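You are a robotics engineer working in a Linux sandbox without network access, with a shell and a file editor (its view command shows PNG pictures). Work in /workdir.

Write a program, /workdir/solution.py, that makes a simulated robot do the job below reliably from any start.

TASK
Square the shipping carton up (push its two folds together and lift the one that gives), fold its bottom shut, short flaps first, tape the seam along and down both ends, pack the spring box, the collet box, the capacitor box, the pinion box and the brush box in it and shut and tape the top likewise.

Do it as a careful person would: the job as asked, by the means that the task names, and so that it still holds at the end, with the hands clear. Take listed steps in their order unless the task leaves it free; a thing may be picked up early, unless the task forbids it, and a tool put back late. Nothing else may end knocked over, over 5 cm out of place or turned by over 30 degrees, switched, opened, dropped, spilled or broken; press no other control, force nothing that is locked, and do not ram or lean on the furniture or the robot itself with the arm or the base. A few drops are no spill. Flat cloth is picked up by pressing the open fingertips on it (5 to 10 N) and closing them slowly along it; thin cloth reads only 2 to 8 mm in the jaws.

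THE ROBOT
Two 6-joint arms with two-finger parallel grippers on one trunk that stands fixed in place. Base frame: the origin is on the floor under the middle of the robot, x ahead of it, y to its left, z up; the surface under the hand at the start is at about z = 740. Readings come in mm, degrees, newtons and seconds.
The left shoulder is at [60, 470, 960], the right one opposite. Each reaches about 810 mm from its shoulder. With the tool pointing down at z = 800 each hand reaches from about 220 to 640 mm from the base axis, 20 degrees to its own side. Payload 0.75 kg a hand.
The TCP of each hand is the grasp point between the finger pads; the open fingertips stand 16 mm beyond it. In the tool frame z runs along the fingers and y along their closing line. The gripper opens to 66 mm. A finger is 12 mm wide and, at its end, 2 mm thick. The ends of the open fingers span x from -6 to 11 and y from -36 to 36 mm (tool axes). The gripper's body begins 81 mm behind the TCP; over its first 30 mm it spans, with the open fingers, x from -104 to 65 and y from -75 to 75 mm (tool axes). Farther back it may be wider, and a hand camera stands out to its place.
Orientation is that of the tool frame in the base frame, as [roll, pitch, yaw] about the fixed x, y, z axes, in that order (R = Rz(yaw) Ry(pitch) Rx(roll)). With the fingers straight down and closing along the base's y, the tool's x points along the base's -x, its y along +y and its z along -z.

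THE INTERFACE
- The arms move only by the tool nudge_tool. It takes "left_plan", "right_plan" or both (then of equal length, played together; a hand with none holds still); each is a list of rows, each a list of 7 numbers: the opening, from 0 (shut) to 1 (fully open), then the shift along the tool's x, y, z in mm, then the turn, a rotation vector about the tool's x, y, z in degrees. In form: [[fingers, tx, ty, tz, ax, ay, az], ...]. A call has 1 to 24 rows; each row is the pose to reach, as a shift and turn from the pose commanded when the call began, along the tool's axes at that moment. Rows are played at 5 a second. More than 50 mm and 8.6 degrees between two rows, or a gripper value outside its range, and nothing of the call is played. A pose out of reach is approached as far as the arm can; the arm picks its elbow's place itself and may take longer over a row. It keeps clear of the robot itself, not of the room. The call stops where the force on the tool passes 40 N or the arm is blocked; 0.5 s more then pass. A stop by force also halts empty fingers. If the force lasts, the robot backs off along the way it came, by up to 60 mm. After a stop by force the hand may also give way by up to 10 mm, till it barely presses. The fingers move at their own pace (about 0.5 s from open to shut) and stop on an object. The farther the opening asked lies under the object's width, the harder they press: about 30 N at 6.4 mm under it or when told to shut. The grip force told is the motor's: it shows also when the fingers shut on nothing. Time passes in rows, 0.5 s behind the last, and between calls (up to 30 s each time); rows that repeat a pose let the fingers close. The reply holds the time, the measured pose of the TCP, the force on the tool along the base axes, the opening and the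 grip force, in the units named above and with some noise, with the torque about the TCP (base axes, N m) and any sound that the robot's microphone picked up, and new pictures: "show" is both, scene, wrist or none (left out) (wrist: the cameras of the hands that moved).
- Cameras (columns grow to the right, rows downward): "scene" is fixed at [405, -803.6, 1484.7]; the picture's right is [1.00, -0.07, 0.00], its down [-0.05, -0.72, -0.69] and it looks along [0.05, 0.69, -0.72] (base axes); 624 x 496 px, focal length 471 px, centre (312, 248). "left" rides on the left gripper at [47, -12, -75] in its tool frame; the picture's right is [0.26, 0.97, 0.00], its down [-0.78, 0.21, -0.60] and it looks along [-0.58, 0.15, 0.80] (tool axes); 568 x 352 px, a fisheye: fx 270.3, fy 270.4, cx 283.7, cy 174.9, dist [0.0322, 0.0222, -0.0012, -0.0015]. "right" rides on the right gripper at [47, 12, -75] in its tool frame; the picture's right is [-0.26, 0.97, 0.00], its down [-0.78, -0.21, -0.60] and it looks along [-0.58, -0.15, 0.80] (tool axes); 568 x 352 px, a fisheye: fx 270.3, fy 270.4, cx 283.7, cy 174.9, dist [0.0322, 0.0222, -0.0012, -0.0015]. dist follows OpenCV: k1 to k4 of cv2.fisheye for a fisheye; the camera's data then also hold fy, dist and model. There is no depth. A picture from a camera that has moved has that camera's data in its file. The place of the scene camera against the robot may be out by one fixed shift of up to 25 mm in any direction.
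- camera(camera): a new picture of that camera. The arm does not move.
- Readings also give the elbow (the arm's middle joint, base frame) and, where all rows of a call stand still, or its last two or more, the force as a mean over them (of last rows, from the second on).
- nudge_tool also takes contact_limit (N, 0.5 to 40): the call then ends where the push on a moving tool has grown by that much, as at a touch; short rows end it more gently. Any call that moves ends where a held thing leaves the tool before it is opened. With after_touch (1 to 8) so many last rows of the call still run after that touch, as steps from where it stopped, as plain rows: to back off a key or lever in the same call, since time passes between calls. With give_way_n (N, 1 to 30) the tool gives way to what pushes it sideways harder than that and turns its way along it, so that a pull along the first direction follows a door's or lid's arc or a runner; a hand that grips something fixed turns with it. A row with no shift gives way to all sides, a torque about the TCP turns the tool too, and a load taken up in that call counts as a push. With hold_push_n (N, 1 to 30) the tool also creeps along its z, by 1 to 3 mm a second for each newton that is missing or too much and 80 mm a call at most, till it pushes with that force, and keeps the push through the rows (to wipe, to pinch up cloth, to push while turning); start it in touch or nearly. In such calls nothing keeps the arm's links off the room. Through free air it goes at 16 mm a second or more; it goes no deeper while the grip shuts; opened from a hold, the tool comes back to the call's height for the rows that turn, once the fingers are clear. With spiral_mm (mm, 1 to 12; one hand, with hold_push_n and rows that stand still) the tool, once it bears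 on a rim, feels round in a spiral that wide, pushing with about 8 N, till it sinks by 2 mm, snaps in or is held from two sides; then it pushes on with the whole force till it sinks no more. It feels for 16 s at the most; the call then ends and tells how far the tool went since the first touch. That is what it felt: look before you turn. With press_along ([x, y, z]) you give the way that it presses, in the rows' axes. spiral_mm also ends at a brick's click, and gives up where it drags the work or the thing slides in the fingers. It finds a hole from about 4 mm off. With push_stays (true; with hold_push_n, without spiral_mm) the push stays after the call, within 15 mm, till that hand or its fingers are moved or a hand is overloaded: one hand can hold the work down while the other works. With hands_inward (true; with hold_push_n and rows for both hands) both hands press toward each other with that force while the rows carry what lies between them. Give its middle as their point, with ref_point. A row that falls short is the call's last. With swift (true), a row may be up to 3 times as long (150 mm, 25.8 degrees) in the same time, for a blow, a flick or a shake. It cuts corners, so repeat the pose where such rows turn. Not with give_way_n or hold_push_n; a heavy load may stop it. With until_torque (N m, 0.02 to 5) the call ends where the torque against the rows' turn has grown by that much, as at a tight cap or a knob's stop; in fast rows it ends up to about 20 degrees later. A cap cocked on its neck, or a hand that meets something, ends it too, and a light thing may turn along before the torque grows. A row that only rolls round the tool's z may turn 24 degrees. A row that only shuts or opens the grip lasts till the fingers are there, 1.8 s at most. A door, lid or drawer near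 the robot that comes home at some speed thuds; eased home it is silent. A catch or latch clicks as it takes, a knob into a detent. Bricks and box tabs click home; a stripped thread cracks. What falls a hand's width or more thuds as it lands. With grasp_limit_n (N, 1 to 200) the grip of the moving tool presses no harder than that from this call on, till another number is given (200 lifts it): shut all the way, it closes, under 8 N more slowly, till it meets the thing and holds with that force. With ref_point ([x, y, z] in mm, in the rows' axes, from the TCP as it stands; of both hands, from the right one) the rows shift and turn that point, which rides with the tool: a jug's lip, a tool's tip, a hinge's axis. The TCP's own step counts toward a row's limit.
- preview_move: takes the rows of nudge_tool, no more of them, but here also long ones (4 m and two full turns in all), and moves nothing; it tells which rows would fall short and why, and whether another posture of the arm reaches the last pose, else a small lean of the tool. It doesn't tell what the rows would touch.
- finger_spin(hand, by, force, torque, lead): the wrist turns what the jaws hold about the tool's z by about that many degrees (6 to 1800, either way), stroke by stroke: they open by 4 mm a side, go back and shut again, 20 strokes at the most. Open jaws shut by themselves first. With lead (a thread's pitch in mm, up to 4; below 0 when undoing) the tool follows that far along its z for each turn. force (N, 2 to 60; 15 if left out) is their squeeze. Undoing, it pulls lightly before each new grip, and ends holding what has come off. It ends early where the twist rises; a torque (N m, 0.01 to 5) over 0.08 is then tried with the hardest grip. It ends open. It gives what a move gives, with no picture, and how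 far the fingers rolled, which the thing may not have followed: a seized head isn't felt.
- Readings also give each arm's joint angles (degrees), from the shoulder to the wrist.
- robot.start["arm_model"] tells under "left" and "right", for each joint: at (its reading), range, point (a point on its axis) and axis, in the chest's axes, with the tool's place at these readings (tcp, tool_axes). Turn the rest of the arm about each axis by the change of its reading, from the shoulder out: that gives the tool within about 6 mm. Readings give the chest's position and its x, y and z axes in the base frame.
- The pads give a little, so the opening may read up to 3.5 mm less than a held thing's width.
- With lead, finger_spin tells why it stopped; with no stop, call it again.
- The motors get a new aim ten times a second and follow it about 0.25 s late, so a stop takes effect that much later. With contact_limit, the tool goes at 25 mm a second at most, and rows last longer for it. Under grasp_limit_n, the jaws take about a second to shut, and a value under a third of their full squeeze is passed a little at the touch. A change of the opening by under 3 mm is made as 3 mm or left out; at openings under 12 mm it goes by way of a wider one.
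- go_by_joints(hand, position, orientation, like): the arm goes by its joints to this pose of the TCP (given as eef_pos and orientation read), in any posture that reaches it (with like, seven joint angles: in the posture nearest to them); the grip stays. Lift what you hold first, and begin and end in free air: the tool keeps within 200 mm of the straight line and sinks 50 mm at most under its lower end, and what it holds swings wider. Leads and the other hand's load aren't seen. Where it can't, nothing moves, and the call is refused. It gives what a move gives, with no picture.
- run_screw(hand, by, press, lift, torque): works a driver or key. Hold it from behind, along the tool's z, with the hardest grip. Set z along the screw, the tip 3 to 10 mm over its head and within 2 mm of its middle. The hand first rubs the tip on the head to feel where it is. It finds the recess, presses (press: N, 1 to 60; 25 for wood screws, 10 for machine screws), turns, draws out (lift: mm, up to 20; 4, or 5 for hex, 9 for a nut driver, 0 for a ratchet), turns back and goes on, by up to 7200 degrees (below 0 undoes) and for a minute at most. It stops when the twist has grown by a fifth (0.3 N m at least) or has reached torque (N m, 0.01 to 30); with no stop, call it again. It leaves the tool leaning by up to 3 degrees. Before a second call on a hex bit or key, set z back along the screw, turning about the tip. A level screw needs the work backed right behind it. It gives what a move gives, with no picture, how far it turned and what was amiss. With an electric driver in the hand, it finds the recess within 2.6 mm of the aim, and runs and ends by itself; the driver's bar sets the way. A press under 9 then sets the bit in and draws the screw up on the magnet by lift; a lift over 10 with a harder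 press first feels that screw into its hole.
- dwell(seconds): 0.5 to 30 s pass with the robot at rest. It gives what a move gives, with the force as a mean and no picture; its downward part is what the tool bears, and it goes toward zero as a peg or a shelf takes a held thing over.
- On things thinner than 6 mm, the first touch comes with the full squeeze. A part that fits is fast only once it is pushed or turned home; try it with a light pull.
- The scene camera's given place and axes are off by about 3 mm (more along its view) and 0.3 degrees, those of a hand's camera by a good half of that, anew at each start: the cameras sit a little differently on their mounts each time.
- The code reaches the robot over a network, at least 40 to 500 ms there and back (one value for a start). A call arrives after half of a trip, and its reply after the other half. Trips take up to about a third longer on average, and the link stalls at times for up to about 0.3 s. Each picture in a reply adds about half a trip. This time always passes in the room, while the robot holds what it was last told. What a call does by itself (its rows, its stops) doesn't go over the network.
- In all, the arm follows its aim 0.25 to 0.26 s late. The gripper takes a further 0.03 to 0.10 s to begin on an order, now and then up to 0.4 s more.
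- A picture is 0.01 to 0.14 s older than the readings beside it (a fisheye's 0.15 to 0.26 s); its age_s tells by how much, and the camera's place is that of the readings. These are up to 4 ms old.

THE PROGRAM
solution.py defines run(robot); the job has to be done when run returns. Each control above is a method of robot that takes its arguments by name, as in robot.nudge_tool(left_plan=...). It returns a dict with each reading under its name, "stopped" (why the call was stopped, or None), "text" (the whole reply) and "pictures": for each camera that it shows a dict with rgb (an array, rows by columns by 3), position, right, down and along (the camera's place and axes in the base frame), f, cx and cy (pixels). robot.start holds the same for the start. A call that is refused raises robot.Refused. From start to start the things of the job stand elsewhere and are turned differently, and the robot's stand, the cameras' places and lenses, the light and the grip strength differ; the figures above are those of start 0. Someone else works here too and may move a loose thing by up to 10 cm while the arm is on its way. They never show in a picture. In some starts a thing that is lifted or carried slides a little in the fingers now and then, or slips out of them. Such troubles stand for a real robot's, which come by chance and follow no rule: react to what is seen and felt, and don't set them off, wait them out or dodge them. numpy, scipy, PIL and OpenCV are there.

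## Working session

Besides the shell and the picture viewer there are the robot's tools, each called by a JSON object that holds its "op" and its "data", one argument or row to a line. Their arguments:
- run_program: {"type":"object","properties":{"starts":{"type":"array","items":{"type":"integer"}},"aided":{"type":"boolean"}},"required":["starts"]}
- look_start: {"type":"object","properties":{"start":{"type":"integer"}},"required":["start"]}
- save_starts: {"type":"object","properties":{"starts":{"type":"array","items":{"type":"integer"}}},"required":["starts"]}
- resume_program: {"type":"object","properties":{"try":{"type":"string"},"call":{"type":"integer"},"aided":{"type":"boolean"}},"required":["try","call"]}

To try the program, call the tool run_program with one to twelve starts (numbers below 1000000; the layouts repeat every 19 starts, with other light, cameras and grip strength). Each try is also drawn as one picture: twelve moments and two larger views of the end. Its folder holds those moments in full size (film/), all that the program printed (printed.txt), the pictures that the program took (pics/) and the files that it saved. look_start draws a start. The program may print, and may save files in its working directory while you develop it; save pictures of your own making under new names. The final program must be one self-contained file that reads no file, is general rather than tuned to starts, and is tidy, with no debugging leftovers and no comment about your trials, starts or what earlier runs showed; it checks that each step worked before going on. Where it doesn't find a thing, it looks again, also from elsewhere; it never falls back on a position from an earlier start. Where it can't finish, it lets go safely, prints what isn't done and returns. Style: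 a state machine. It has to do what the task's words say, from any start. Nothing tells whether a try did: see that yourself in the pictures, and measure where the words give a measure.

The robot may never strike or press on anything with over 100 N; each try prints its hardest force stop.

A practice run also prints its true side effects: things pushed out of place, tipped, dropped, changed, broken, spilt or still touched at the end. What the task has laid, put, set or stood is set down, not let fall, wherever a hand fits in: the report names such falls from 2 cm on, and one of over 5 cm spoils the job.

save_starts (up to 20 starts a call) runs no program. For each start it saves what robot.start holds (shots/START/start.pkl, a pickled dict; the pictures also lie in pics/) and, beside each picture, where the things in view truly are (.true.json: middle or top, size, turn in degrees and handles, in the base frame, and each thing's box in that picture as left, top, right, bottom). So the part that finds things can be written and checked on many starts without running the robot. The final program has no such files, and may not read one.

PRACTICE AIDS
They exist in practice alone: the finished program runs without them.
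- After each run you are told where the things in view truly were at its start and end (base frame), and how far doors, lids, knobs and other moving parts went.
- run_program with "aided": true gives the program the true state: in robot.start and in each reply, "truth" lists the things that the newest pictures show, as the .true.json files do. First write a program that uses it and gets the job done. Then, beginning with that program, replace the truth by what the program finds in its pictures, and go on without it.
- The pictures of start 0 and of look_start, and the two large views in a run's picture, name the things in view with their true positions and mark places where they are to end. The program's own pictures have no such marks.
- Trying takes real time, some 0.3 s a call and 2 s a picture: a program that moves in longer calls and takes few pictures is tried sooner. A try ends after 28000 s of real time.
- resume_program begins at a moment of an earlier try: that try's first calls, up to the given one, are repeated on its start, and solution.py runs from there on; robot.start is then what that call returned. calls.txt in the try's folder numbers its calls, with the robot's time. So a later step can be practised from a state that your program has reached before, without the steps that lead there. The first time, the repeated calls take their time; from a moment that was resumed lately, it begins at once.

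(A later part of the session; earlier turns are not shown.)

```bash
cd /workdir; cut -c1-170 runs/096_start6/log.txt
```

```text
== #0 t=0 r=0 survey
   locate car 0.94 at [ 495. -137.  747.] ? 
   locate car 0.93 at [ 495. -137.  747.] ? 
   calibrate gauge [ 4.1 -1.5  0.4] [ 0.4  0.1  0.2 -0.7 -2.2 -0.8] [-0.6  0.2  1.4] [ 0.6  1.  -0.8 -0.8 -1.1  3.3] [ 1.4 -1.  -2. ] 
== #36 t=96 r=68 seek
   find gun 0.95 d[-1  0  0] y0 
   find spr 0.96 d[1 2 0] y-2 
   find col 0.95 d[1 2 0] y-1 
   find cap 0.86 d[5 3 0] y1 
   find pin 0.93 d[1 3 0] y2 
   find bru 0.95 d[1 2 0] y0 
   free_places 1064 [ 255. -450.] [585. 420.] 
== #44 t=111 r=79 clear
   locate bru 0.90 d[-1  1  0] y0 
#51 ('picked', 'brush', (0, 0, 0)) l[-2  3 -1]o35 C[ 484 -133  747] y-81 t0 w2 b0/0/0/0
#56 ('down', 'brush') l[-1  1  0]o35 C[ 483 -133  747] y-81 t0 w2 b0/0/0/0 box[-396    7   22] y-9 t1
   locate bru 0.90 d[2 2 0] y-0 
== #62 t=157 r=111 clear
   locate spr 0.91 d[-1  1  0] y-1 
#70 ('picked', 'spring', (0, 0, 0)) l[1 0 0]o39 
#75 ('down', 'spring') l[-1  2  1]o39  box[-468    7   -5] y-9 t1
   locate spr 0.91 d[2 2 0] y-1 
== #81 t=205 r=143 clear
   locate col 0.92 d[0 1 0] y-1 
#89 ('picked', 'collet', (0, 0, 0)) l[-1  2 -1]o41 C[ 484 -133  747] y-81 t0 w2 b-0/0/0/0
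#96 ('down', 'collet') l[-2 -1 -1]o41 C[ 483 -133  747] y-81 t0 w2 b0/0/0/0 box[-437    9  -89] y-9 t1
   locate col 0.92 d[1 2 0] y0 
== #102 t=256 r=179 slide
   locate 0.96 d[-1  1  0] y-0 w0 b0/0/0/0  C[ 484 -133  747] y-81 t0 w2 b-0/0/0/0 
#111 [(10, -1), (10, -1)] l[-3  1 -1]o0 r[-4  0 -3]o0 C[ 484 -133  747] y-81 t0 w2 b-0/0/0/0
#112 dragged l[ 0  4 -2]o0 r[-5  2 -3]o0 C[474 -80 746] y-83 t0 w2 b-0/0/0/0
   carton 0.98 d[-2  0  0] y-0 w0 b0/0/0/-0  C[474 -80 747] y-83 t0 w2 b-0/0/0/0 
== #118 t=292 r=205 open_up
   locate 0.95 d[-1  0  0] y-0 w0 b0/0/0/-0  C[474 -80 747] y-83 t0 w2 b-0/0/0/0 
#126 ('down', 408) l[-3  1  0]o3 r[-3 -2 -6]o15 
#127 ('touch', 10) l[-1 -2  0]o3 r[  2 -12   0]o15 C[474 -81 747] y-82 t0 w2 b-0/0/0/0
#128 ('touch', -4) l[-4 -5  0]o3 r[-4  9  0]o14 C[473 -85 747] y-82 t0 w2 b-0/0/0/0
#129 ('pushed', -10) l[0 0 0]o1 r[ 4 -7  4]o12 C[474 -82 762] y-81 t0 w14 b-0/0/0/0
#130 ('45', -56) l[0 1 0]o2 r[ 6 -4  7]o23 C[470 -57 803] y-81 t0 w52 b-0/0/0/0
#131 95 l[0 1 0]o2 r[ 16 -29  -9]o22 C[474 -48 825] y-78 t3 w122 b-0/0/0/0
#133 let go l[0 1 0]o3 r[0 1 0]o24 C[451 -86 816] y-73 t0 w74 b-0/0/0/0
   carton 0.95 d[0 4 0] y-0 w-1 b-1/0/1/-3  C[451 -86 816] y-72 t0 w74 b-0/0/0/0 
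== #139 t=352 r=251 place
   locate 0.98 d[ 0  3 -1] y-0 w-1 b-0/1/1/-5  C[451 -86 816] y-72 t0 w74 b-0/0/0/0 
#144 (1, 25, -40, -55, 1) r[0 0 3]o66 C[451 -86 816] y-72 t0 w74 b-0/0/0/0
#145 around r[0 1 3]o66 
#147 pinched r[ 1 -1  2]o2 C[430 -94 847] y-74 t16 w70 b-0/-8/-0/0
#148 carried r[0 2 6]o2 C[ 450 -158  880] y-45 t6 w72 b-0/-4/-1/0
   carton 0.95 d[2 5 0] y-0 w1 b1/5/3/-3  C[ 444 -164  864] y-44 t0 w72 b-0/1/-2/0 
== #157 t=400 r=288 square_up
#161 [(50, 1), (0, 1)] l[-1 -2  4]o36 r[ 1 -1  4]o36 C[ 444 -164  864] y-44 t0 w72 b-0/1/-2/0
   locate 0.93 d[3 3 0] y-0 w1 b-1/1/1/-3  C[ 444 -164  864] y-44 t0 w72 b-0/1/-2/0 
#169 pinched l[ 2 -3 11]o2 r[1 2 3]o2 C[ 447 -161  865] y-45 t0 w73 b-0/6/-1/-2
#170 90 l[-1  0 -4]o2 r[-1 -1 -3]o2 C[ 446 -155  869] y-45 t4 w88 b-0/2/-2/2
#171 138 l[-4 -3 -4]o2 r[ 2 -2 -1]o3 C[ 388 -135  869] y-46 t5 w135 b-3/0/-2/6
#172 held l[-5 -3 -5]o2 r[-1 -2  0]o3 C[ 388 -134  870] y-45 t6 w135 b-3/0/-1/7
#173 down l[-2 -2 10]o2 r[-1 -1  3]o2 C[ 445 -160  864] y-45 t1 w86 b-2/3/-1/-0
   carton 0.94 d[2 4 0] y-0 w1 b0/4/0/-3  C[ 443 -150  864] y-48 t0 w86 b-1/1/-2/1 3s
== #181 t=477 r=351 crease_short
#184 (24, 0, -1) r[ 0 -1  5]o46 C[ 443 -150  864] y-48 t0 w86 b-1/1/-2/1
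   locate 0.93 d[2 3 0] y-0 w1 b0/3/1/-1  C[ 443 -150  864] y-48 t0 w86 b-1/1/-2/1 
#189 rolled r[ 3 -5 -2]o2 C[ 445 -149  864] y-48 t0 w86 b-1/1/55/-1
   carton 0.95 d[2 3 0] y-1 w1 b0/3/2/-5  C[ 443 -145  864] y-47 t0 w86 b-1/1/30/-1 
== #199 t=534 r=394 crease_short
#202 (-24, 8, 1) r[-1  0  2]o46 C[ 443 -145  864] y-47 t0 w86 b-1/1/30/-1
   locate 0.96 d[0 2 0] y-0 w1 b0/2/2/-2  C[ 443 -145  864] y-47 t0 w86 b-1/1/30/-1 
#207 rolled r[-4  4 -3]o2 C[ 443 -146  865] y-48 t1 w86 b56/-1/30/-1
   carton 0.93 d[2 3 0] y-0 w1 b1/4/2/-4  C[ 446 -150  864] y-47 t0 w86 b31/-1/30/-1 3s
== #216 t=588 r=437 fold_short
   locate 0.75 d[ 1 -1  0] y0 w-0 b1/1/0/0  C[ 446 -150  864] y-47 t0 w86 b31/-1/30/-1 
#224 deep l[16  6  9]o0 r[ 3 -5  3]o0 C[ 452 -149  864] y-50 t0 w86 b146/-2/142/-2
   carton 0.93 d[3 4 0] y-0 w1 b1/3/1/-4  C[ 447 -148  864] y-50 t0 w87 b88/-1/87/-1 
== #232 t=647 r=486 fold_long
#234 [(-53, 42), (15, 32)] l[0 0 4]o0 r[ 0  1 -1]o0 C[ 447 -148  864] y-50 t0 w87 b88/-1/87/-1
   locate 0.94 d[1 1 0] y-1 w2 b-1/2/1/-2  C[ 447 -148  864] y-50 t0 w87 b88/-1/87/-1 
#240 [0. 0.] l[-1  1 -5]o0 r[ 1 -2  0]o0 C[ 445 -150  865] y-49 t1 w88 b88/4/87/6
#241 [-0.  0.] l[ 8  8 -3]o0 r[ 0 -3 -2]o0 C[ 448 -149  864] y-49 t0 w88 b88/11/87/17
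#242 [1.9 0.2] l[ 5  7 -4]o0 r[ 0 -2 -2]o0 C[ 447 -148  864] y-49 t0 w88 b88/14/87/18
#243 [3.2 0.3] l[ 0  4 -4]o0 r[ 0 -2 -2]o0 C[ 444 -150  864] y-48 t0 w88 b88/15/87/21
#244 [3.5 0.4] l[-2  1 -1]o0 r[-1 -2 -3]o0 C[ 443 -152  864] y-48 t0 w88 b88/32/88/36
#245 [3.2 0.4] l[-2  1 -1]o0 r[-1 -2 -4]o0 C[ 443 -152  864] y-48 t0 w88 b88/46/88/50
#246 [3.1 0.1] l[-22 -10 -14]o0 r[ 0 -1 -1]o0 C[ 446 -149  864] y-48 t0 w88 b89/81/89/59
#247 [-1.5 -0. ] l[-14  -7  -7]o0 r[ 0 -1 -3]o0 C[ 446 -149  864] y-48 t0 w88 b90/86/89/74
#248 [-2.  -0.6] l[-12  -7   2]o0 r[-2 -2 -5]o0 C[ 445 -150  864] y-48 t0 w88 b90/90/90/90
   carton 0.94 d[1 3 0] y-0 w1 b-6/3/-0/12  C[ 444 -150  864] y-48 t0 w88 b89/53/89/53 
== #255 t=709 r=534 take_gun
   refine gun 0.73 d[4 3 0] y0 
#262 gripped l[-1  3  1]o66 r[1 1 2]o22 C[ 444 -150  864] y-48 t0 w88 b89/53/89/53
== #263 t=734 r=549 tape
   held_gun 0.83 hold[-50. -14. -12.] s70 roller error [ 4.  -1.9 -0.7] 
   locate 0.94 d[0 1 0] y-0 w2 b0/2/-1/2  C[ 444 -150  864] y-48 t0 w88 b89/53/89/53 
#278 held l[-8 -4  6]o66 r[-3  0  5]o22 C[ 443 -151  864] y-48 t0 w88 b90/90/90/90 roller[ 148 -109  126] lean9 hold[-47 -17 -11] s71
#285 pressed l[-9 -4  6]o66 r[ 0 -1 -2]o24  roller[126   4 -41] lean16 hold[-45 -18  -8] s71 rip
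#286 rolled l[-9 -4  6]o66 r[-1 -1 -6]o25  roller[127   0 -18] lean18 hold[-46 -18  -8] s72 rip
#287 overrun l[-9 -4  6]o66 r[-17  24   0]o22 C[ 444 -151  864] y-48 t0 w88 b90/90/90/90 roller[43  6 11] lean2 hold[-47 -16  -9] s72 rip
#295 pressed l[-8 -4  6]o66 r[-2  2  0]o22 C[ 444 -150  864] y-48 t0 w88 b90/90/90/90 roller[102   4  11] lean12 hold[-48 -17  -9] s71
#296 rolled l[-8 -4  6]o66 r[-2  1  0]o22  roller[68  5 11] lean11 hold[-48 -17  -8] s71 rip
#297 rolled l[-8 -3  6]o66 r[-3  1  0]o22  roller[35  1 11] lean11 hold[-48 -18  -8] s71 rip
#298 rolled l[-8 -3  6]o66 r[-3  0  0]o22  roller[ 2  2 11] lean11 hold[-48 -19  -8] s71 rip
#299 overrun l[-8 -3  6]o66 r[-3  0  0]o22  roller[ 2  1 11] lean11 hold[-48 -18  -9] s71
#301 aside l[0 1 6]o0 r[-3  2  3]o22 C[ 443 -147  864] y-48 t0 w88 b90/90/90/90 roller[ 6  1 34] lean12 hold[-48 -19  -8] s71
#307 pressed l[1 1 6]o0 r[ 2 -3  0]o22  roller[28 -1 11] lean11 hold[-48 -19  -9] s72 rip
#308 rolled l[1 1 6]o0 r[ 0 -1  0]o22  roller[-13   0  11] lean12 hold[-48 -19  -8] s71 rip
#309 rolled l[1 1 6]o0 r[1 0 0]o22  roller[-50   2  11] lean12 hold[-48 -19  -8] s72 rip
#310 rolled l[1 1 6]o0 r[ 0 -1  0]o22  roller[-89   0  11] lean12 hold[-48 -20  -8] s72 rip
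#311 overrun l[1 1 6]o0 r[-3  5 -6]o22  roller[-119    1    4] lean11 hold[-49 -19  -8] s71 rip
#320 pressed l[2 1 6]o0 r[ 3 -2  3]o24  roller[-128    1  -16] lean47 hold[-50 -23  -6] s74 rip
#321 rolled l[2 2 6]o0 r[ 0 -1 -1]o24  roller[-127   -5  -50] lean45 hold[-50 -23  -6] s75 rip
#322 overrun l[2 2 6]o0 r[ 1 -2 -1]o24 C[ 444 -147  864] y-48 t0 w88 b90/90/90/90 roller[-127   -5  -58] lean45 hold[-51 -23  -5] s75
#329 corner l[2 2 6]o0 r[ 3 -2  1]o25 C[ 443 -152  864] y-47 t0 w88 b90/90/90/90 roller[-128   -1   -5] lean42 hold[-51 -23  -6] s76 rip, snap rip
#330 cut l[2 2 6]o0 r[ 1  1 -1]o24  roller[-205    0   55] lean20 hold[-50 -22  -7] s76 rip, snap
== #333 t=894 r=681 put_gun
#339 down r[ 3 -1  5]o22  roller[ 400  -12 -142] lean87 hold[-50 -16  -9] s70
   locate gun 0.76 d[8 3 0] y2 
   carton 0.95 d[2 3 0] y0 w1 b-4/14/-3/-13  C[ 443 -152  864] y-47 t0 w88 b90/90/90/90 
== #350 t=938 r=716 take_gun
   refine gun 0.73 d[7 3 0] y1 
#358 gripped l[ 1 -3  2]o66 r[2 0 1]o22 
== #359 t=964 r=730 tape
   held_gun 0.81 hold[-48. -13. -14.] s70 roller error [4.7 0.5 1.7] 
   locate 0.88 d[0 1 0] y-0 w2 b-4/26/-3/-24  C[ 443 -152  864] y-47 t0 w88 b90/90/90/90 
#372 held l[-6  0  6]o66 r[-2  2  6]o22 C[ 443 -157  864] y-47 t0 w88 b90/90/90/90 roller[141 -98 126] lean8 hold[-43 -17 -12] s69
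#379 pressed l[-7  0  6]o66 r[ 1 -2 -1]o24 C[ 442 -158  864] y-47 t0 w88 b90/90/90/90 roller[127   8 -41] lean16 hold[-43 -17  -9] s71 rip
#380 rolled l[-7  0  6]o66 r[ 0 -1 -5]o24  roller[128   0 -16] lean17 hold[-43 -17  -9] s73 rip
#381 overrun l[-7  0  6]o66 r[-17  25  -1]o22  roller[45  7 11] lean1 hold[-45 -16  -9] s72 rip
#388 pressed l[-6 -1  6]o66 r[-1  2  0]o22 C[ 443 -158  864] y-47 t0 w88 b90/90/90/90 roller[96  3 11] lean11 hold[-44 -17 -10] s73 rip rip
#389 rolled l[-6 -1  6]o66 r[-2  0  0]o22  roller[60  1 12] lean10 hold[-44 -17 -10] s72 rip
#390 rolled l[-6 -1  6]o66 r[-2 -1  0]o22  roller[29  4 12] lean10 hold[-44 -18  -9] s72 rip
#391 rolled l[-6 -1  6]o66 r[-2  0  1]o22  roller[-5  2 12] lean10 hold[-45 -18  -9] s73 rip
#392 overrun l[-6 -1  6]o66 r[-3  1  1]o22  roller[-5  1 12] lean10 hold[-44 -18 -10] s73
#394 aside l[ 0 -1  6]o0 r[-3  4  0]o22 C[ 444 -154  864] y-47 t0 w88 b90/90/90/90 roller[-4  0 30] lean10 hold[-45 -19  -9] s72
#399 pressed l[0 0 6]o0 r[1 0 0]o22 C[ 445 -153  864] y-47 t0 w88 b90/90/90/90 roller[15 -2 12] lean10 hold[-45 -18 -10] s72 rip
#400 rolled l[0 0 6]o0 r[-1 -1  0]o22  roller[-23  -2  11] lean10 hold[-45 -18  -9] s72 rip, rip
#401 rolled l[0 0 6]o0 r[0 0 0]o22  roller[-59  -2  11] lean11 hold[-45 -19  -9] s73 rip
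#402 rolled l[0 0 6]o0 r[0 0 0]o22  roller[-98  -2  11] lean11 hold[-45 -20  -9] s72 rip
#403 overrun l[0 0 6]o0 r[ -4   2 -12]o22  roller[-124   -6    0] lean10 hold[-45 -20  -8] s72
#412 pressed l[1 1 6]o0 r[ 0  0 -1]o25  roller[-125   -8  -25] lean44 hold[-49 -23  -7] s76 rip rip
#413 rolled l[1 1 6]o0 r[-3  4 17]o25 C[ 447 -152  864] y-47 t0 w88 b90/90/90/90 roller[-126   -6  -33] lean44 hold[-49 -23  -7] s77 snap
#421 pressed l[1 1 6]o0 r[ 8 -6  2]o26 C[ 474 -179  864] y-39 t0 w88 b90/90/90/90 roller[-131   -6  -28] lean39 hold[-49 -23  -7] s80 rip snap
#422 rolled l[1 1 6]o0 r[-5  8 25]o26 C[ 475 -179  864] y-39 t0 w88 b90/90/90/90 roller[-131   -5  -30] lean40 hold[-50 -23  -8] s83
#432 pressed l[1 1 6]o0 r[ 0  0 10]o27 C[ 491 -195  864] y-35 t0 w88 b90/90/90/90 roller[-136   -3  -25] lean31 hold[-50 -24  -7] s88 rip, snap rip rip snap
#433 rolled l[1 0 6]o0 r[-2  7 33]o27 C[ 490 -195  864] y-35 t0 w88 b90/90/90/90 roller[-137   -2  -26] lean32 hold[-49 -23  -6] s93
#443 pressed l[6 4 5]o0 r[ 20 -19   3]o25 C[ 530 -183  864] y-14 t0 w88 b90/90/90/90 roller[-143  -90   -5] lean9 hold[-52 -23  -5] s105
#444 rolled l[6 4 5]o0 r[ 21 -20   4]o23  roller[-115 -125  -15] lean10 hold[-53 -23  -5] s109
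tape: the tape does not take
== #449 t=1156 r=906 put_gun
!! STOP 450 stopped in row 8 (right hand): the force on the tool passed its limit at 40 N (the readings are from after the stop); the commanded pose is now the measured o
put_gun: stopped in row 8 (right hand): the force on the tool passed its limit at 40 N (the readings are from after the stop); the commanded pose is now the measured one
== #451 t=1160 r=909 put_gun
#458 down l[23 23 45]o14 r[2 0 3]o22 C[ 532 -175  864] y-16 t0 w88 b90/90/90/90 roller[ 240 -219 -124] lean97 hold[-46 -16  -4] s77
   locate gun 0.77 d[5 2 0] y1 
   carton 0.97 d[1 2 0] y0 w-1 b0/0/0/0  C[ 532 -175  864] y-16 t0 w88 b90/90/90/90 
== #470 t=1208 r=945 check_tape
   tape_is_whole True 
== #476 t=1224 r=955 swing
#478 [(48, -1), (25, -1)] l[29 16 35]o66 r[-1 -1  2]o66 
   locate 0.90 d[1 1 0] y0 w-0 b0/0/0/0  C[ 532 -175  864] y-16 t0 w88 b90/90/90/90 
#482 22 l[31 12 42]o66 r[1 0 4]o66 C[ 533 -175  864] y-17 t0 w88 b90/90/90/90
#483 0 l[23  8 41]o66 r[  9 -16   2]o66 C[ 540 -195  864] y-14 t0 w88 b90/90/90/90
#485 0 l[21  5 41]o66 r[3 0 4]o66 C[ 438 -141  864] y-66 t0 w88 b90/90/90/90
#486 25 l[27 15 33]o66 r[1 1 2]o66 C[ 437 -142  864] y-66 t0 w88 b90/90/90/90
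   carton 0.94 d[2 4 0] y-0 w2 b0/0/0/0  C[ 437 -142  864] y-66 t0 w88 b90/90/90/90 
== #492 t=1259 r=983 turn_over
#496 [(8, 0, -180), (8, 0, 0)] l[23 12 27]o0 r[-1  0  1]o0 
   locate 0.88 d[ 1 -6  0] y-0 w1 b0/0/0/0  C[ 437 -142  864] y-66 t0 w88 b90/90/90/90 
#505 squeezed l[11  5  8]o0 r[0 0 0]o0 C[ 438 -141  864] y-67 t0 w88 b90/90/90/90
#506 (0,) l[12  5 10]o0 r[ 0  0 -2]o0 C[ 437 -141  910] y-67 t1 w88 b90/90/90/90
#507 (45,) l[11  5 10]o0 r[-2  1  0]o0 C[ 425 -144  901] y-67 t44 w88 b90/90/90/90
#508 (90,) l[10  5  9]o0 r[-2  2 -1]o0 C[ 454 -129  865] y-69 t5 w88 b90/90/90/90
#509 (90,) l[13  7 10]o0 r[-2  3 -1]o0 C[ 455 -128  837] y-70 t6 w88 b90/90/90/90
   carton 0.95 d[0 3 0] y-0 w-0 b1/0/1/0  C[ 453 -127  819] y-67 t0 w92 b-0/1/-0/0 
== #518 t=1322 r=1027 place
   locate 0.96 d[-2  1  0] y-0 w-1 b0/-0/3/3  C[ 453 -127  819] y-67 t0 w92 b-0/1/-0/0 
#523 (1, 25, 0, -55, 1) r[ 0 -1  0]o66 C[ 453 -127  819] y-67 t0 w92 b-0/1/-0/0
#524 around r[0 0 1]o66 
#526 pinched r[ 1 -2 -2]o2 C[ 424 -140  841] y-67 t22 w92 b-0/-2/-0/0
#527 carried r[ 2  1 12]o2 C[ 449 -156  809] y-45 t6 w92 b-0/-3/-0/0
   carton 0.95 d[2 4 0] y-0 w1 b1/3/1/-2  C[ 445 -161  790] y-45 t0 w92 b0/0/-0/0 
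== #536 t=1367 r=1058 splay
#538 [(-38, 0), (30, 5)] l[0 0 5]o0 r[-1  1  1]o0 C[ 445 -161  790] y-45 t0 w92 b0/0/-0/0
   locate 0.94 d[1 2 0] y-0 w1 b1/1/2/0  C[ 445 -161  790] y-45 t0 w92 b0/0/-0/0 
#544 [0. 0.] l[-1  0  0]o0 r[-2  2  2]o0 C[ 445 -160  790] y-47 t0 w92 b0/-6/-0/-6
#545 [ 0.1 -0. ] l[-4  0 -1]o0 r[-1  4  3]o0 C[ 444 -159  790] y-47 t0 w92 b0/-15/-0/-13
#546 [0.6 0.5] l[-2  1 -3]o0 r[-4  2  0]o0 C[ 444 -159  790] y-47 t0 w92 b0/-28/-0/-27
#547 [0.6 0.2] l[-9 -6  3]o0 r[-2  3  2]o0 C[ 445 -159  790] y-47 t0 w92 b0/-32/-0/-38
#548 [2.5 0.4] l[-6 -2  0]o0 r[-2  1  1]o0 C[ 445 -158  790] y-46 t0 w92 b0/-37/-0/-40
#549 [3.4 0.4] l[ 1  7 -6]o0 r[-1  2  1]o0 C[ 446 -158  790] y-46 t0 w92 b0/-63/-0/-53
#550 [1.7 0.6] l[ -1   5 -10]o0 r[-1  1  1]o0 C[ 445 -158  790] y-46 t0 w92 b0/-80/-0/-65
#551 [-0.3  0.9] l[-4  3 -9]o0 r[-2  0 -3]o0 C[ 445 -158  790] y-46 t0 w92 b0/-93/-0/-81
#552 [-2.   0.3] l[-5  1 -6]o0 r[ 0  1 -4]o0 C[ 445 -157  790] y-45 t0 w92 b0/-103/-2/-96
   carton 0.94 d[0 2 0] y-0 w1 b1/-1/0/-2  C[ 446 -157  790] y-45 t0 w92 b0/-63/-1/-57 
== #559 t=1429 r=1104 pack
   locate bru 0.90 d[1 2 0] y-0 
#566 ('picked', 'brush', (0, 0, 0)) l[ 0 -1  1]o35 C[ 445 -158  790] y-45 t0 w92 b1/-63/-1/-57
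#571 ('down', 'brush') l[1 2 1]o35 C[ 446 -158  790] y-45 t0 w92 b1/-63/-1/-57 box[-205  104  -38] y-44 t0
   locate bru 0.90 d[1 1 0] y-0 
== #577 t=1481 r=1134 pack
   locate bru 0.88 d[1 1 0] y0 
#587 ('picked', 'brush', (0, 19, 0)) r[2 1 0]o35 
   locate 0.94 d[1 1 0] y-0 w1 b0/-1/1/-2  C[ 446 -157  790] y-45 t0 w92 b0/-63/-1/-57 
#597 ('down', 'brush') r[-1  0 -1]o35 C[ 446 -157  790] y-45 t0 w92 b0/-65/-1/-60 box[ 65 -38 -28] y-0 t7
   carton 0.92 d[0 2 0] y-0 w1 b1/-1/1/-2  C[ 440 -162  790] y-45 t0 w92 b0/-63/-1/-57 
== #606 t=1542 r=1177 pack
   locate pin 0.88 d[0 3 0] y-0 
#613 ('picked', 'pinion', (0, 0, 0)) l[-1  0  0]o49 C[ 440 -163  790] y-45 t0 w92 b1/-63/-1/-57
#618 ('down', 'pinion') l[-1  1 -1]o49  box[-206  109  -32] y-45 t0
   locate pin 0.88 d[0 1 0] y-1 
== #624 t=1592 r=1204 pack
   locate pin 0.90 d[-2  0  0] y-0 
#634 ('picked', 'pinion', (3, -10, 0)) r[-2 -1 -5]o49 
   locate 0.89 d[1 1 0] y-0 w1 b0/-1/1/-2  C[ 440 -162  790] y-45 t0 w92 b0/-63/-1/-57 
#647 ('down', 'pinion') r[ 0 -1 -2]o49 C[ 435 -169  791] y-46 t0 w92 b0/-64/-1/-57 box[ -6 -33 -22] y-0 t7
   carton 0.96 d[0 2 0] y-0 w1 b1/-1/1/-2  C[ 431 -175  790] y-47 t0 w92 b0/-62/-1/-57 
== #655 t=1654 r=1250 pack
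   locate cap 0.92 d[1 2 0] y-1 
#663 ('picked', 'capacitor', (0, 0, 0)) l[-1  0  0]o44 C[ 431 -175  790] y-47 t0 w92 b1/-62/-1/-57
#668 ('down', 'capacitor') l[-1  0  0]o44  box[-210  118  -34] y-42 t0
   locate cap 0.92 d[0 1 0] y-1 
== #674 t=1706 r=1280 pack
   locate cap 0.92 d[0 2 0] y-0 
#684 ('picked', 'capacitor', (2, -11, 12)) r[ 0 -1  1]o47 
   locate 0.82 d[0 1 0] y-0 w1 b2/-3/1/-2  C[ 431 -175  790] y-47 t0 w92 b0/-62/-1/-57 
#695 ('down', 'capacitor') r[-2 -2 -2]o47 C[ 431 -174  790] y-47 t0 w92 b0/-62/-1/-58 box[ 33  27 -27] y-11 t7
   carton 0.96 d[0 2 0] y-0 w1 b0/-2/1/-2  C[ 431 -175  790] y-47 t0 w92 b0/-62/-1/-57 
== #703 t=1766 r=1325 pack
   locate spr 0.91 d[2 2 0] y-1 
#711 ('picked', 'spring', (0, 0, 0)) l[-1  1 -2]o39 C[ 431 -175  790] y-47 t0 w92 b0/-62/-1/-57
#716 ('down', 'spring') l[-1 -1 -1]o39  box[-210  117  -37] y-42 t1
   locate spr 0.91 d[2 1 0] y-1 
== #722 t=1819 r=1353 pack
   locate spr 0.89 d[1 1 0] y-0 
#734 ('picked', 'spring', (0, 19, 0)) r[-1 -1 -2]o39 
   locate 0.86 d[1 4 0] y-0 w1 b1/-1/-3/-3  C[ 431 -175  790] y-47 t0 w92 b0/-62/-1/-57 
#748 ('down', 'spring') r[ 1 -2 -1]o39 C[ 431 -175  790] y-47 t0 w92 b0/-64/-1/-57 box[-67 -36 -26] y-1 t7
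   carton 0.95 d[0 3 0] y-0 w1 b0/-1/0/-2  C[ 426 -179  790] y-46 t0 w92 b0/-62/-1/-57 
== #756 t=1892 r=1405 pack
   locate col 0.92 d[1 2 0] y0 
#764 ('picked', 'collet', (0, 0, 0)) l[-1  0 -1]o41 C[ 426 -179  790] y-46 t0 w92 b0/-62/-1/-57
#769 ('down', 'collet') l[ 0  1 -1]o41  box[-207  130  -35] y-43 t0
   locate col 0.92 d[0 1 0] y0 
== #775 t=1945 r=1434 pack
   locate col 0.75 d[0 2 0] y-1 
#785 ('picked', 'collet', (2, -11, 12)) r[ 1 -2 -3]o43 
   locate 0.88 d[0 2 0] y-0 w1 b0/-1/1/-2  C[ 426 -179  790] y-46 t0 w92 b0/-62/-1/-57 
#795 ('down', 'collet') r[ 1  4 10]o41 C[ 426 -179  790] y-46 t0 w92 b0/-62/-1/-59 box[-31  28 -12] y5 t33
   carton 0.95 d[0 3 0] y-0 w1 b0/-1/0/-2  C[ 426 -179  790] y-46 t0 w92 b0/-62/-1/-57 
== #803 t=2002 r=1477 crease_short
#805 (0, 0, -1) r[-1 -1  1]o46 C[ 426 -179  790] y-46 t0 w92 b0/-62/-1/-57
   locate 0.94 d[0 2 0] y0 w0 b1/-1/0/-3  C[ 426 -179  790] y-46 t0 w92 b0/-62/-1/-57 
#810 rolled r[ 4 -5 -2]o2 C[ 425 -179  790] y-46 t0 w92 b0/-62/55/-57
   carton 0.94 d[0 2 0] y-0 w1 b1/-2/1/-2  C[ 425 -178  790] y-46 t0 w92 b0/-62/30/-57 4s
== #819 t=2053 r=1518 crease_short
#821 (0, 0, 1) r[-1  1  1]o46 C[ 425 -178  790] y-46 t0 w92 b0/-62/30/-57
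   locate 0.95 d[0 2 0] y-0 w1 b0/-1/0/-2  C[ 425 -178  790] y-46 t0 w92 b0/-62/30/-57 
#826 rolled r[-6  6 -2]o2 C[ 425 -178  790] y-46 t0 w92 b56/-62/30/-57
   carton 0.93 d[1 2 0] y-0 w1 b2/-2/1/-2  C[ 426 -181  790] y-46 t0 w92 b31/-62/30/-57 4s
== #835 t=2106 r=1560 fold_short
   locate 0.80 d[ 2 -2  0] y0 w1 b9/-1/-1/-1  C[ 426 -181  790] y-46 t0 w92 b31/-62/30/-57 
#844 deep l[  1 -10  31]o0 r[3 4 8]o0 C[ 426 -181  790] y-46 t0 w92 b136/-62/110/-57
   carton 0.93 d[0 1 0] y-0 w1 b1/-2/-0/-1  C[ 426 -180  790] y-46 t0 w92 b82/-62/86/-57 3s
== #852 t=2168 r=1611 fold_long
#855 [(-42, 38), (15, 32)] l[-1 -1  5]o0 r[1 1 1]o0 C[ 426 -180  790] y-46 t0 w92 b82/-62/86/-57
   locate 0.88 d[1 1 0] y-1 w1 b-0/0/2/-0  C[ 426 -180  790] y-46 t0 w92 b82/-62/86/-57 
#861 [0. 0.] l[-7 -5  3]o0 r[ 0 -1  0]o0 C[ 426 -181  790] y-45 t0 w92 b82/-43/86/-56
#862 [-1.6  0.1] l[-7 -3 -4]o0 r[3 0 1]o0 C[ 428 -179  790] y-44 t0 w92 b82/-30/86/-40
#863 [-2.  -0.2] l[-10  -5  -5]o0 r[3 1 2]o0 C[ 428 -178  790] y-44 t0 w92 b82/-15/86/-26
#864 [-2.  -0.7] l[-6 -1 -8]o0 r[2 0 1]o0 C[ 428 -178  790] y-43 t0 w92 b82/-2/86/-13
#865 [-2.  -1.1] l[-3 -1 -2]o0 r[1 1 1]o0 C[ 428 -178  790] y-43 t0 w92 b82/12/86/2
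#866 [-2.  -1.4] l[-9 -4  1]o0 r[ 0 -1  0]o0 C[ 430 -176  790] y-42 t0 w92 b82/32/87/11
#867 [-2.  -1.2] l[4 4 6]o0 r[-1 -3 -2]o0 C[ 433 -176  790] y-42 t0 w91 b84/33/86/20
#868 [-0.4 -0.8] l[-17  -8  -9]o0 r[ 0  0 -3]o0 C[ 429 -176  790] y-39 t0 w91 b87/53/88/27
#869 [-2.  -1.2] l[-13  -4  -9]o0 r[-1  1 -2]o0 C[ 429 -176  790] y-39 t0 w91 b88/63/88/42
#870 [-2.  -1.5] l[-9  0 -7]o0 r[-1  3 -1]o0 C[ 429 -176  790] y-39 t0 w91 b88/73/89/55
#871 [-2.  -1.8] l[ -8   1 -12]o0 r[-1  3 -1]o0 C[ 429 -176  790] y-39 t0 w91 b90/89/90/71
#872 [-2. -2.] l[-4  0  1]o0 r[-1  4  0]o0 C[ 429 -176  790] y-39 t0 w91 b90/90/90/84
   carton 0.95 d[1 2 0] y0 w2 b-0/2/4/3  C[ 429 -176  790] y-39 t0 w91 b87/47/87/45 
== #880 t=2241 r=1670 take_gun
   refine gun 0.73 d[5 3 0] y1 
#887 gripped l[-2  2  1]o66 r[2 1 2]o22 C[ 429 -175  790] y-39 t0 w91 b87/47/87/45
== #888 t=2266 r=1686 tape
   held_gun 0.83 hold[-47. -16. -14.] s69 roller error [ 1.6 -4.3  4.4] 
   locate 0.97 d[0 0 0] y0 w2 b1/1/0/0  C[ 429 -175  790] y-39 t0 w91 b87/47/87/45 
#899 held l[-9  0  5]o66 r[0 2 3]o22 C[ 429 -176  790] y-39 t0 w91 b90/90/90/90 roller[ 146 -102  123] lean8 hold[-45 -16 -10] s70
#906 pressed l[-9  0  5]o66 r[ 1 -1 -2]o24 C[ 429 -177  790] y-39 t0 w91 b90/90/90/90 roller[125   8 -42] lean16 hold[-42 -16  -6] s71 rip
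#907 rolled l[-9  0  5]o66 r[-1  0 -4]o24  roller[126   1 -17] lean19 hold[-43 -17  -7] s72 rip
#908 overrun l[-9  0  5]o66 r[-14  22   2]o22  roller[58 11 11] lean5 hold[-44 -16  -7] s72 rip
#915 pressed l[-8  0  5]o66 r[-2  1  0]o22 C[ 429 -176  790] y-39 t0 w91 b90/90/90/90 roller[104  -2  12] lean13 hold[-44 -16  -7] s72 rip
#916 rolled l[-8  0  5]o66 r[-2  0  0]o22  roller[74 -1 11] lean14 hold[-44 -17  -7] s72 rip
#917 rolled l[-8  0  5]o66 r[-3 -1  0]o22 C[ 429 -177  790] y-39 t0 w91 b90/90/90/90 roller[41 -2 11] lean14 hold[-44 -17  -6] s72 rip
#918 rolled l[-8  0  5]o66 r[-1 -1  1]o22  roller[11 -1 11] lean14 hold[-45 -17  -7] s72 rip
#919 overrun l[-8  0  5]o66 r[-2 -1  1]o22  roller[ 9 -2 11] lean14 hold[-45 -17  -7] s72
#921 aside l[-1  4  5]o0 r[-2  1 -1]o22 C[ 430 -177  790] y-39 t0 w91 b90/90/90/90 roller[ 5  1 30] lean13 hold[-45 -17  -7] s72
#926 pressed l[0 3 5]o0 r[ 2 -2  0]o22  roller[27  2 11] lean14 hold[-45 -17  -7] s72 rip
#927 rolled l[0 3 5]o0 r[1 0 0]o22  roller[-16  -1  12] lean13 hold[-45 -17  -7] s72 rip
tape: the right wrist would have to flip
== #931 t=2360 r=1775 put_gun
#937 down l[2 2 4]o14 r[ 2 -1  2]o22 C[ 430 -178  790] y-39 t0 w91 b90/90/90/90 roller[384 -41 -66] lean92 hold[-45 -16  -8] s73 snap
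   locate gun 0.74 d[5 2 0] y1 
   carton 0.93 d[1 1 0] y-0 w1 b0/-0/0/-0  C[ 430 -178  790] y-39 t0 w91 b90/90/90/90 
== #948 t=2405 r=1809 check_tape
   tape_is_whole True 
The carton is packed, shut and taped.
end r=1823 cpu=81
```

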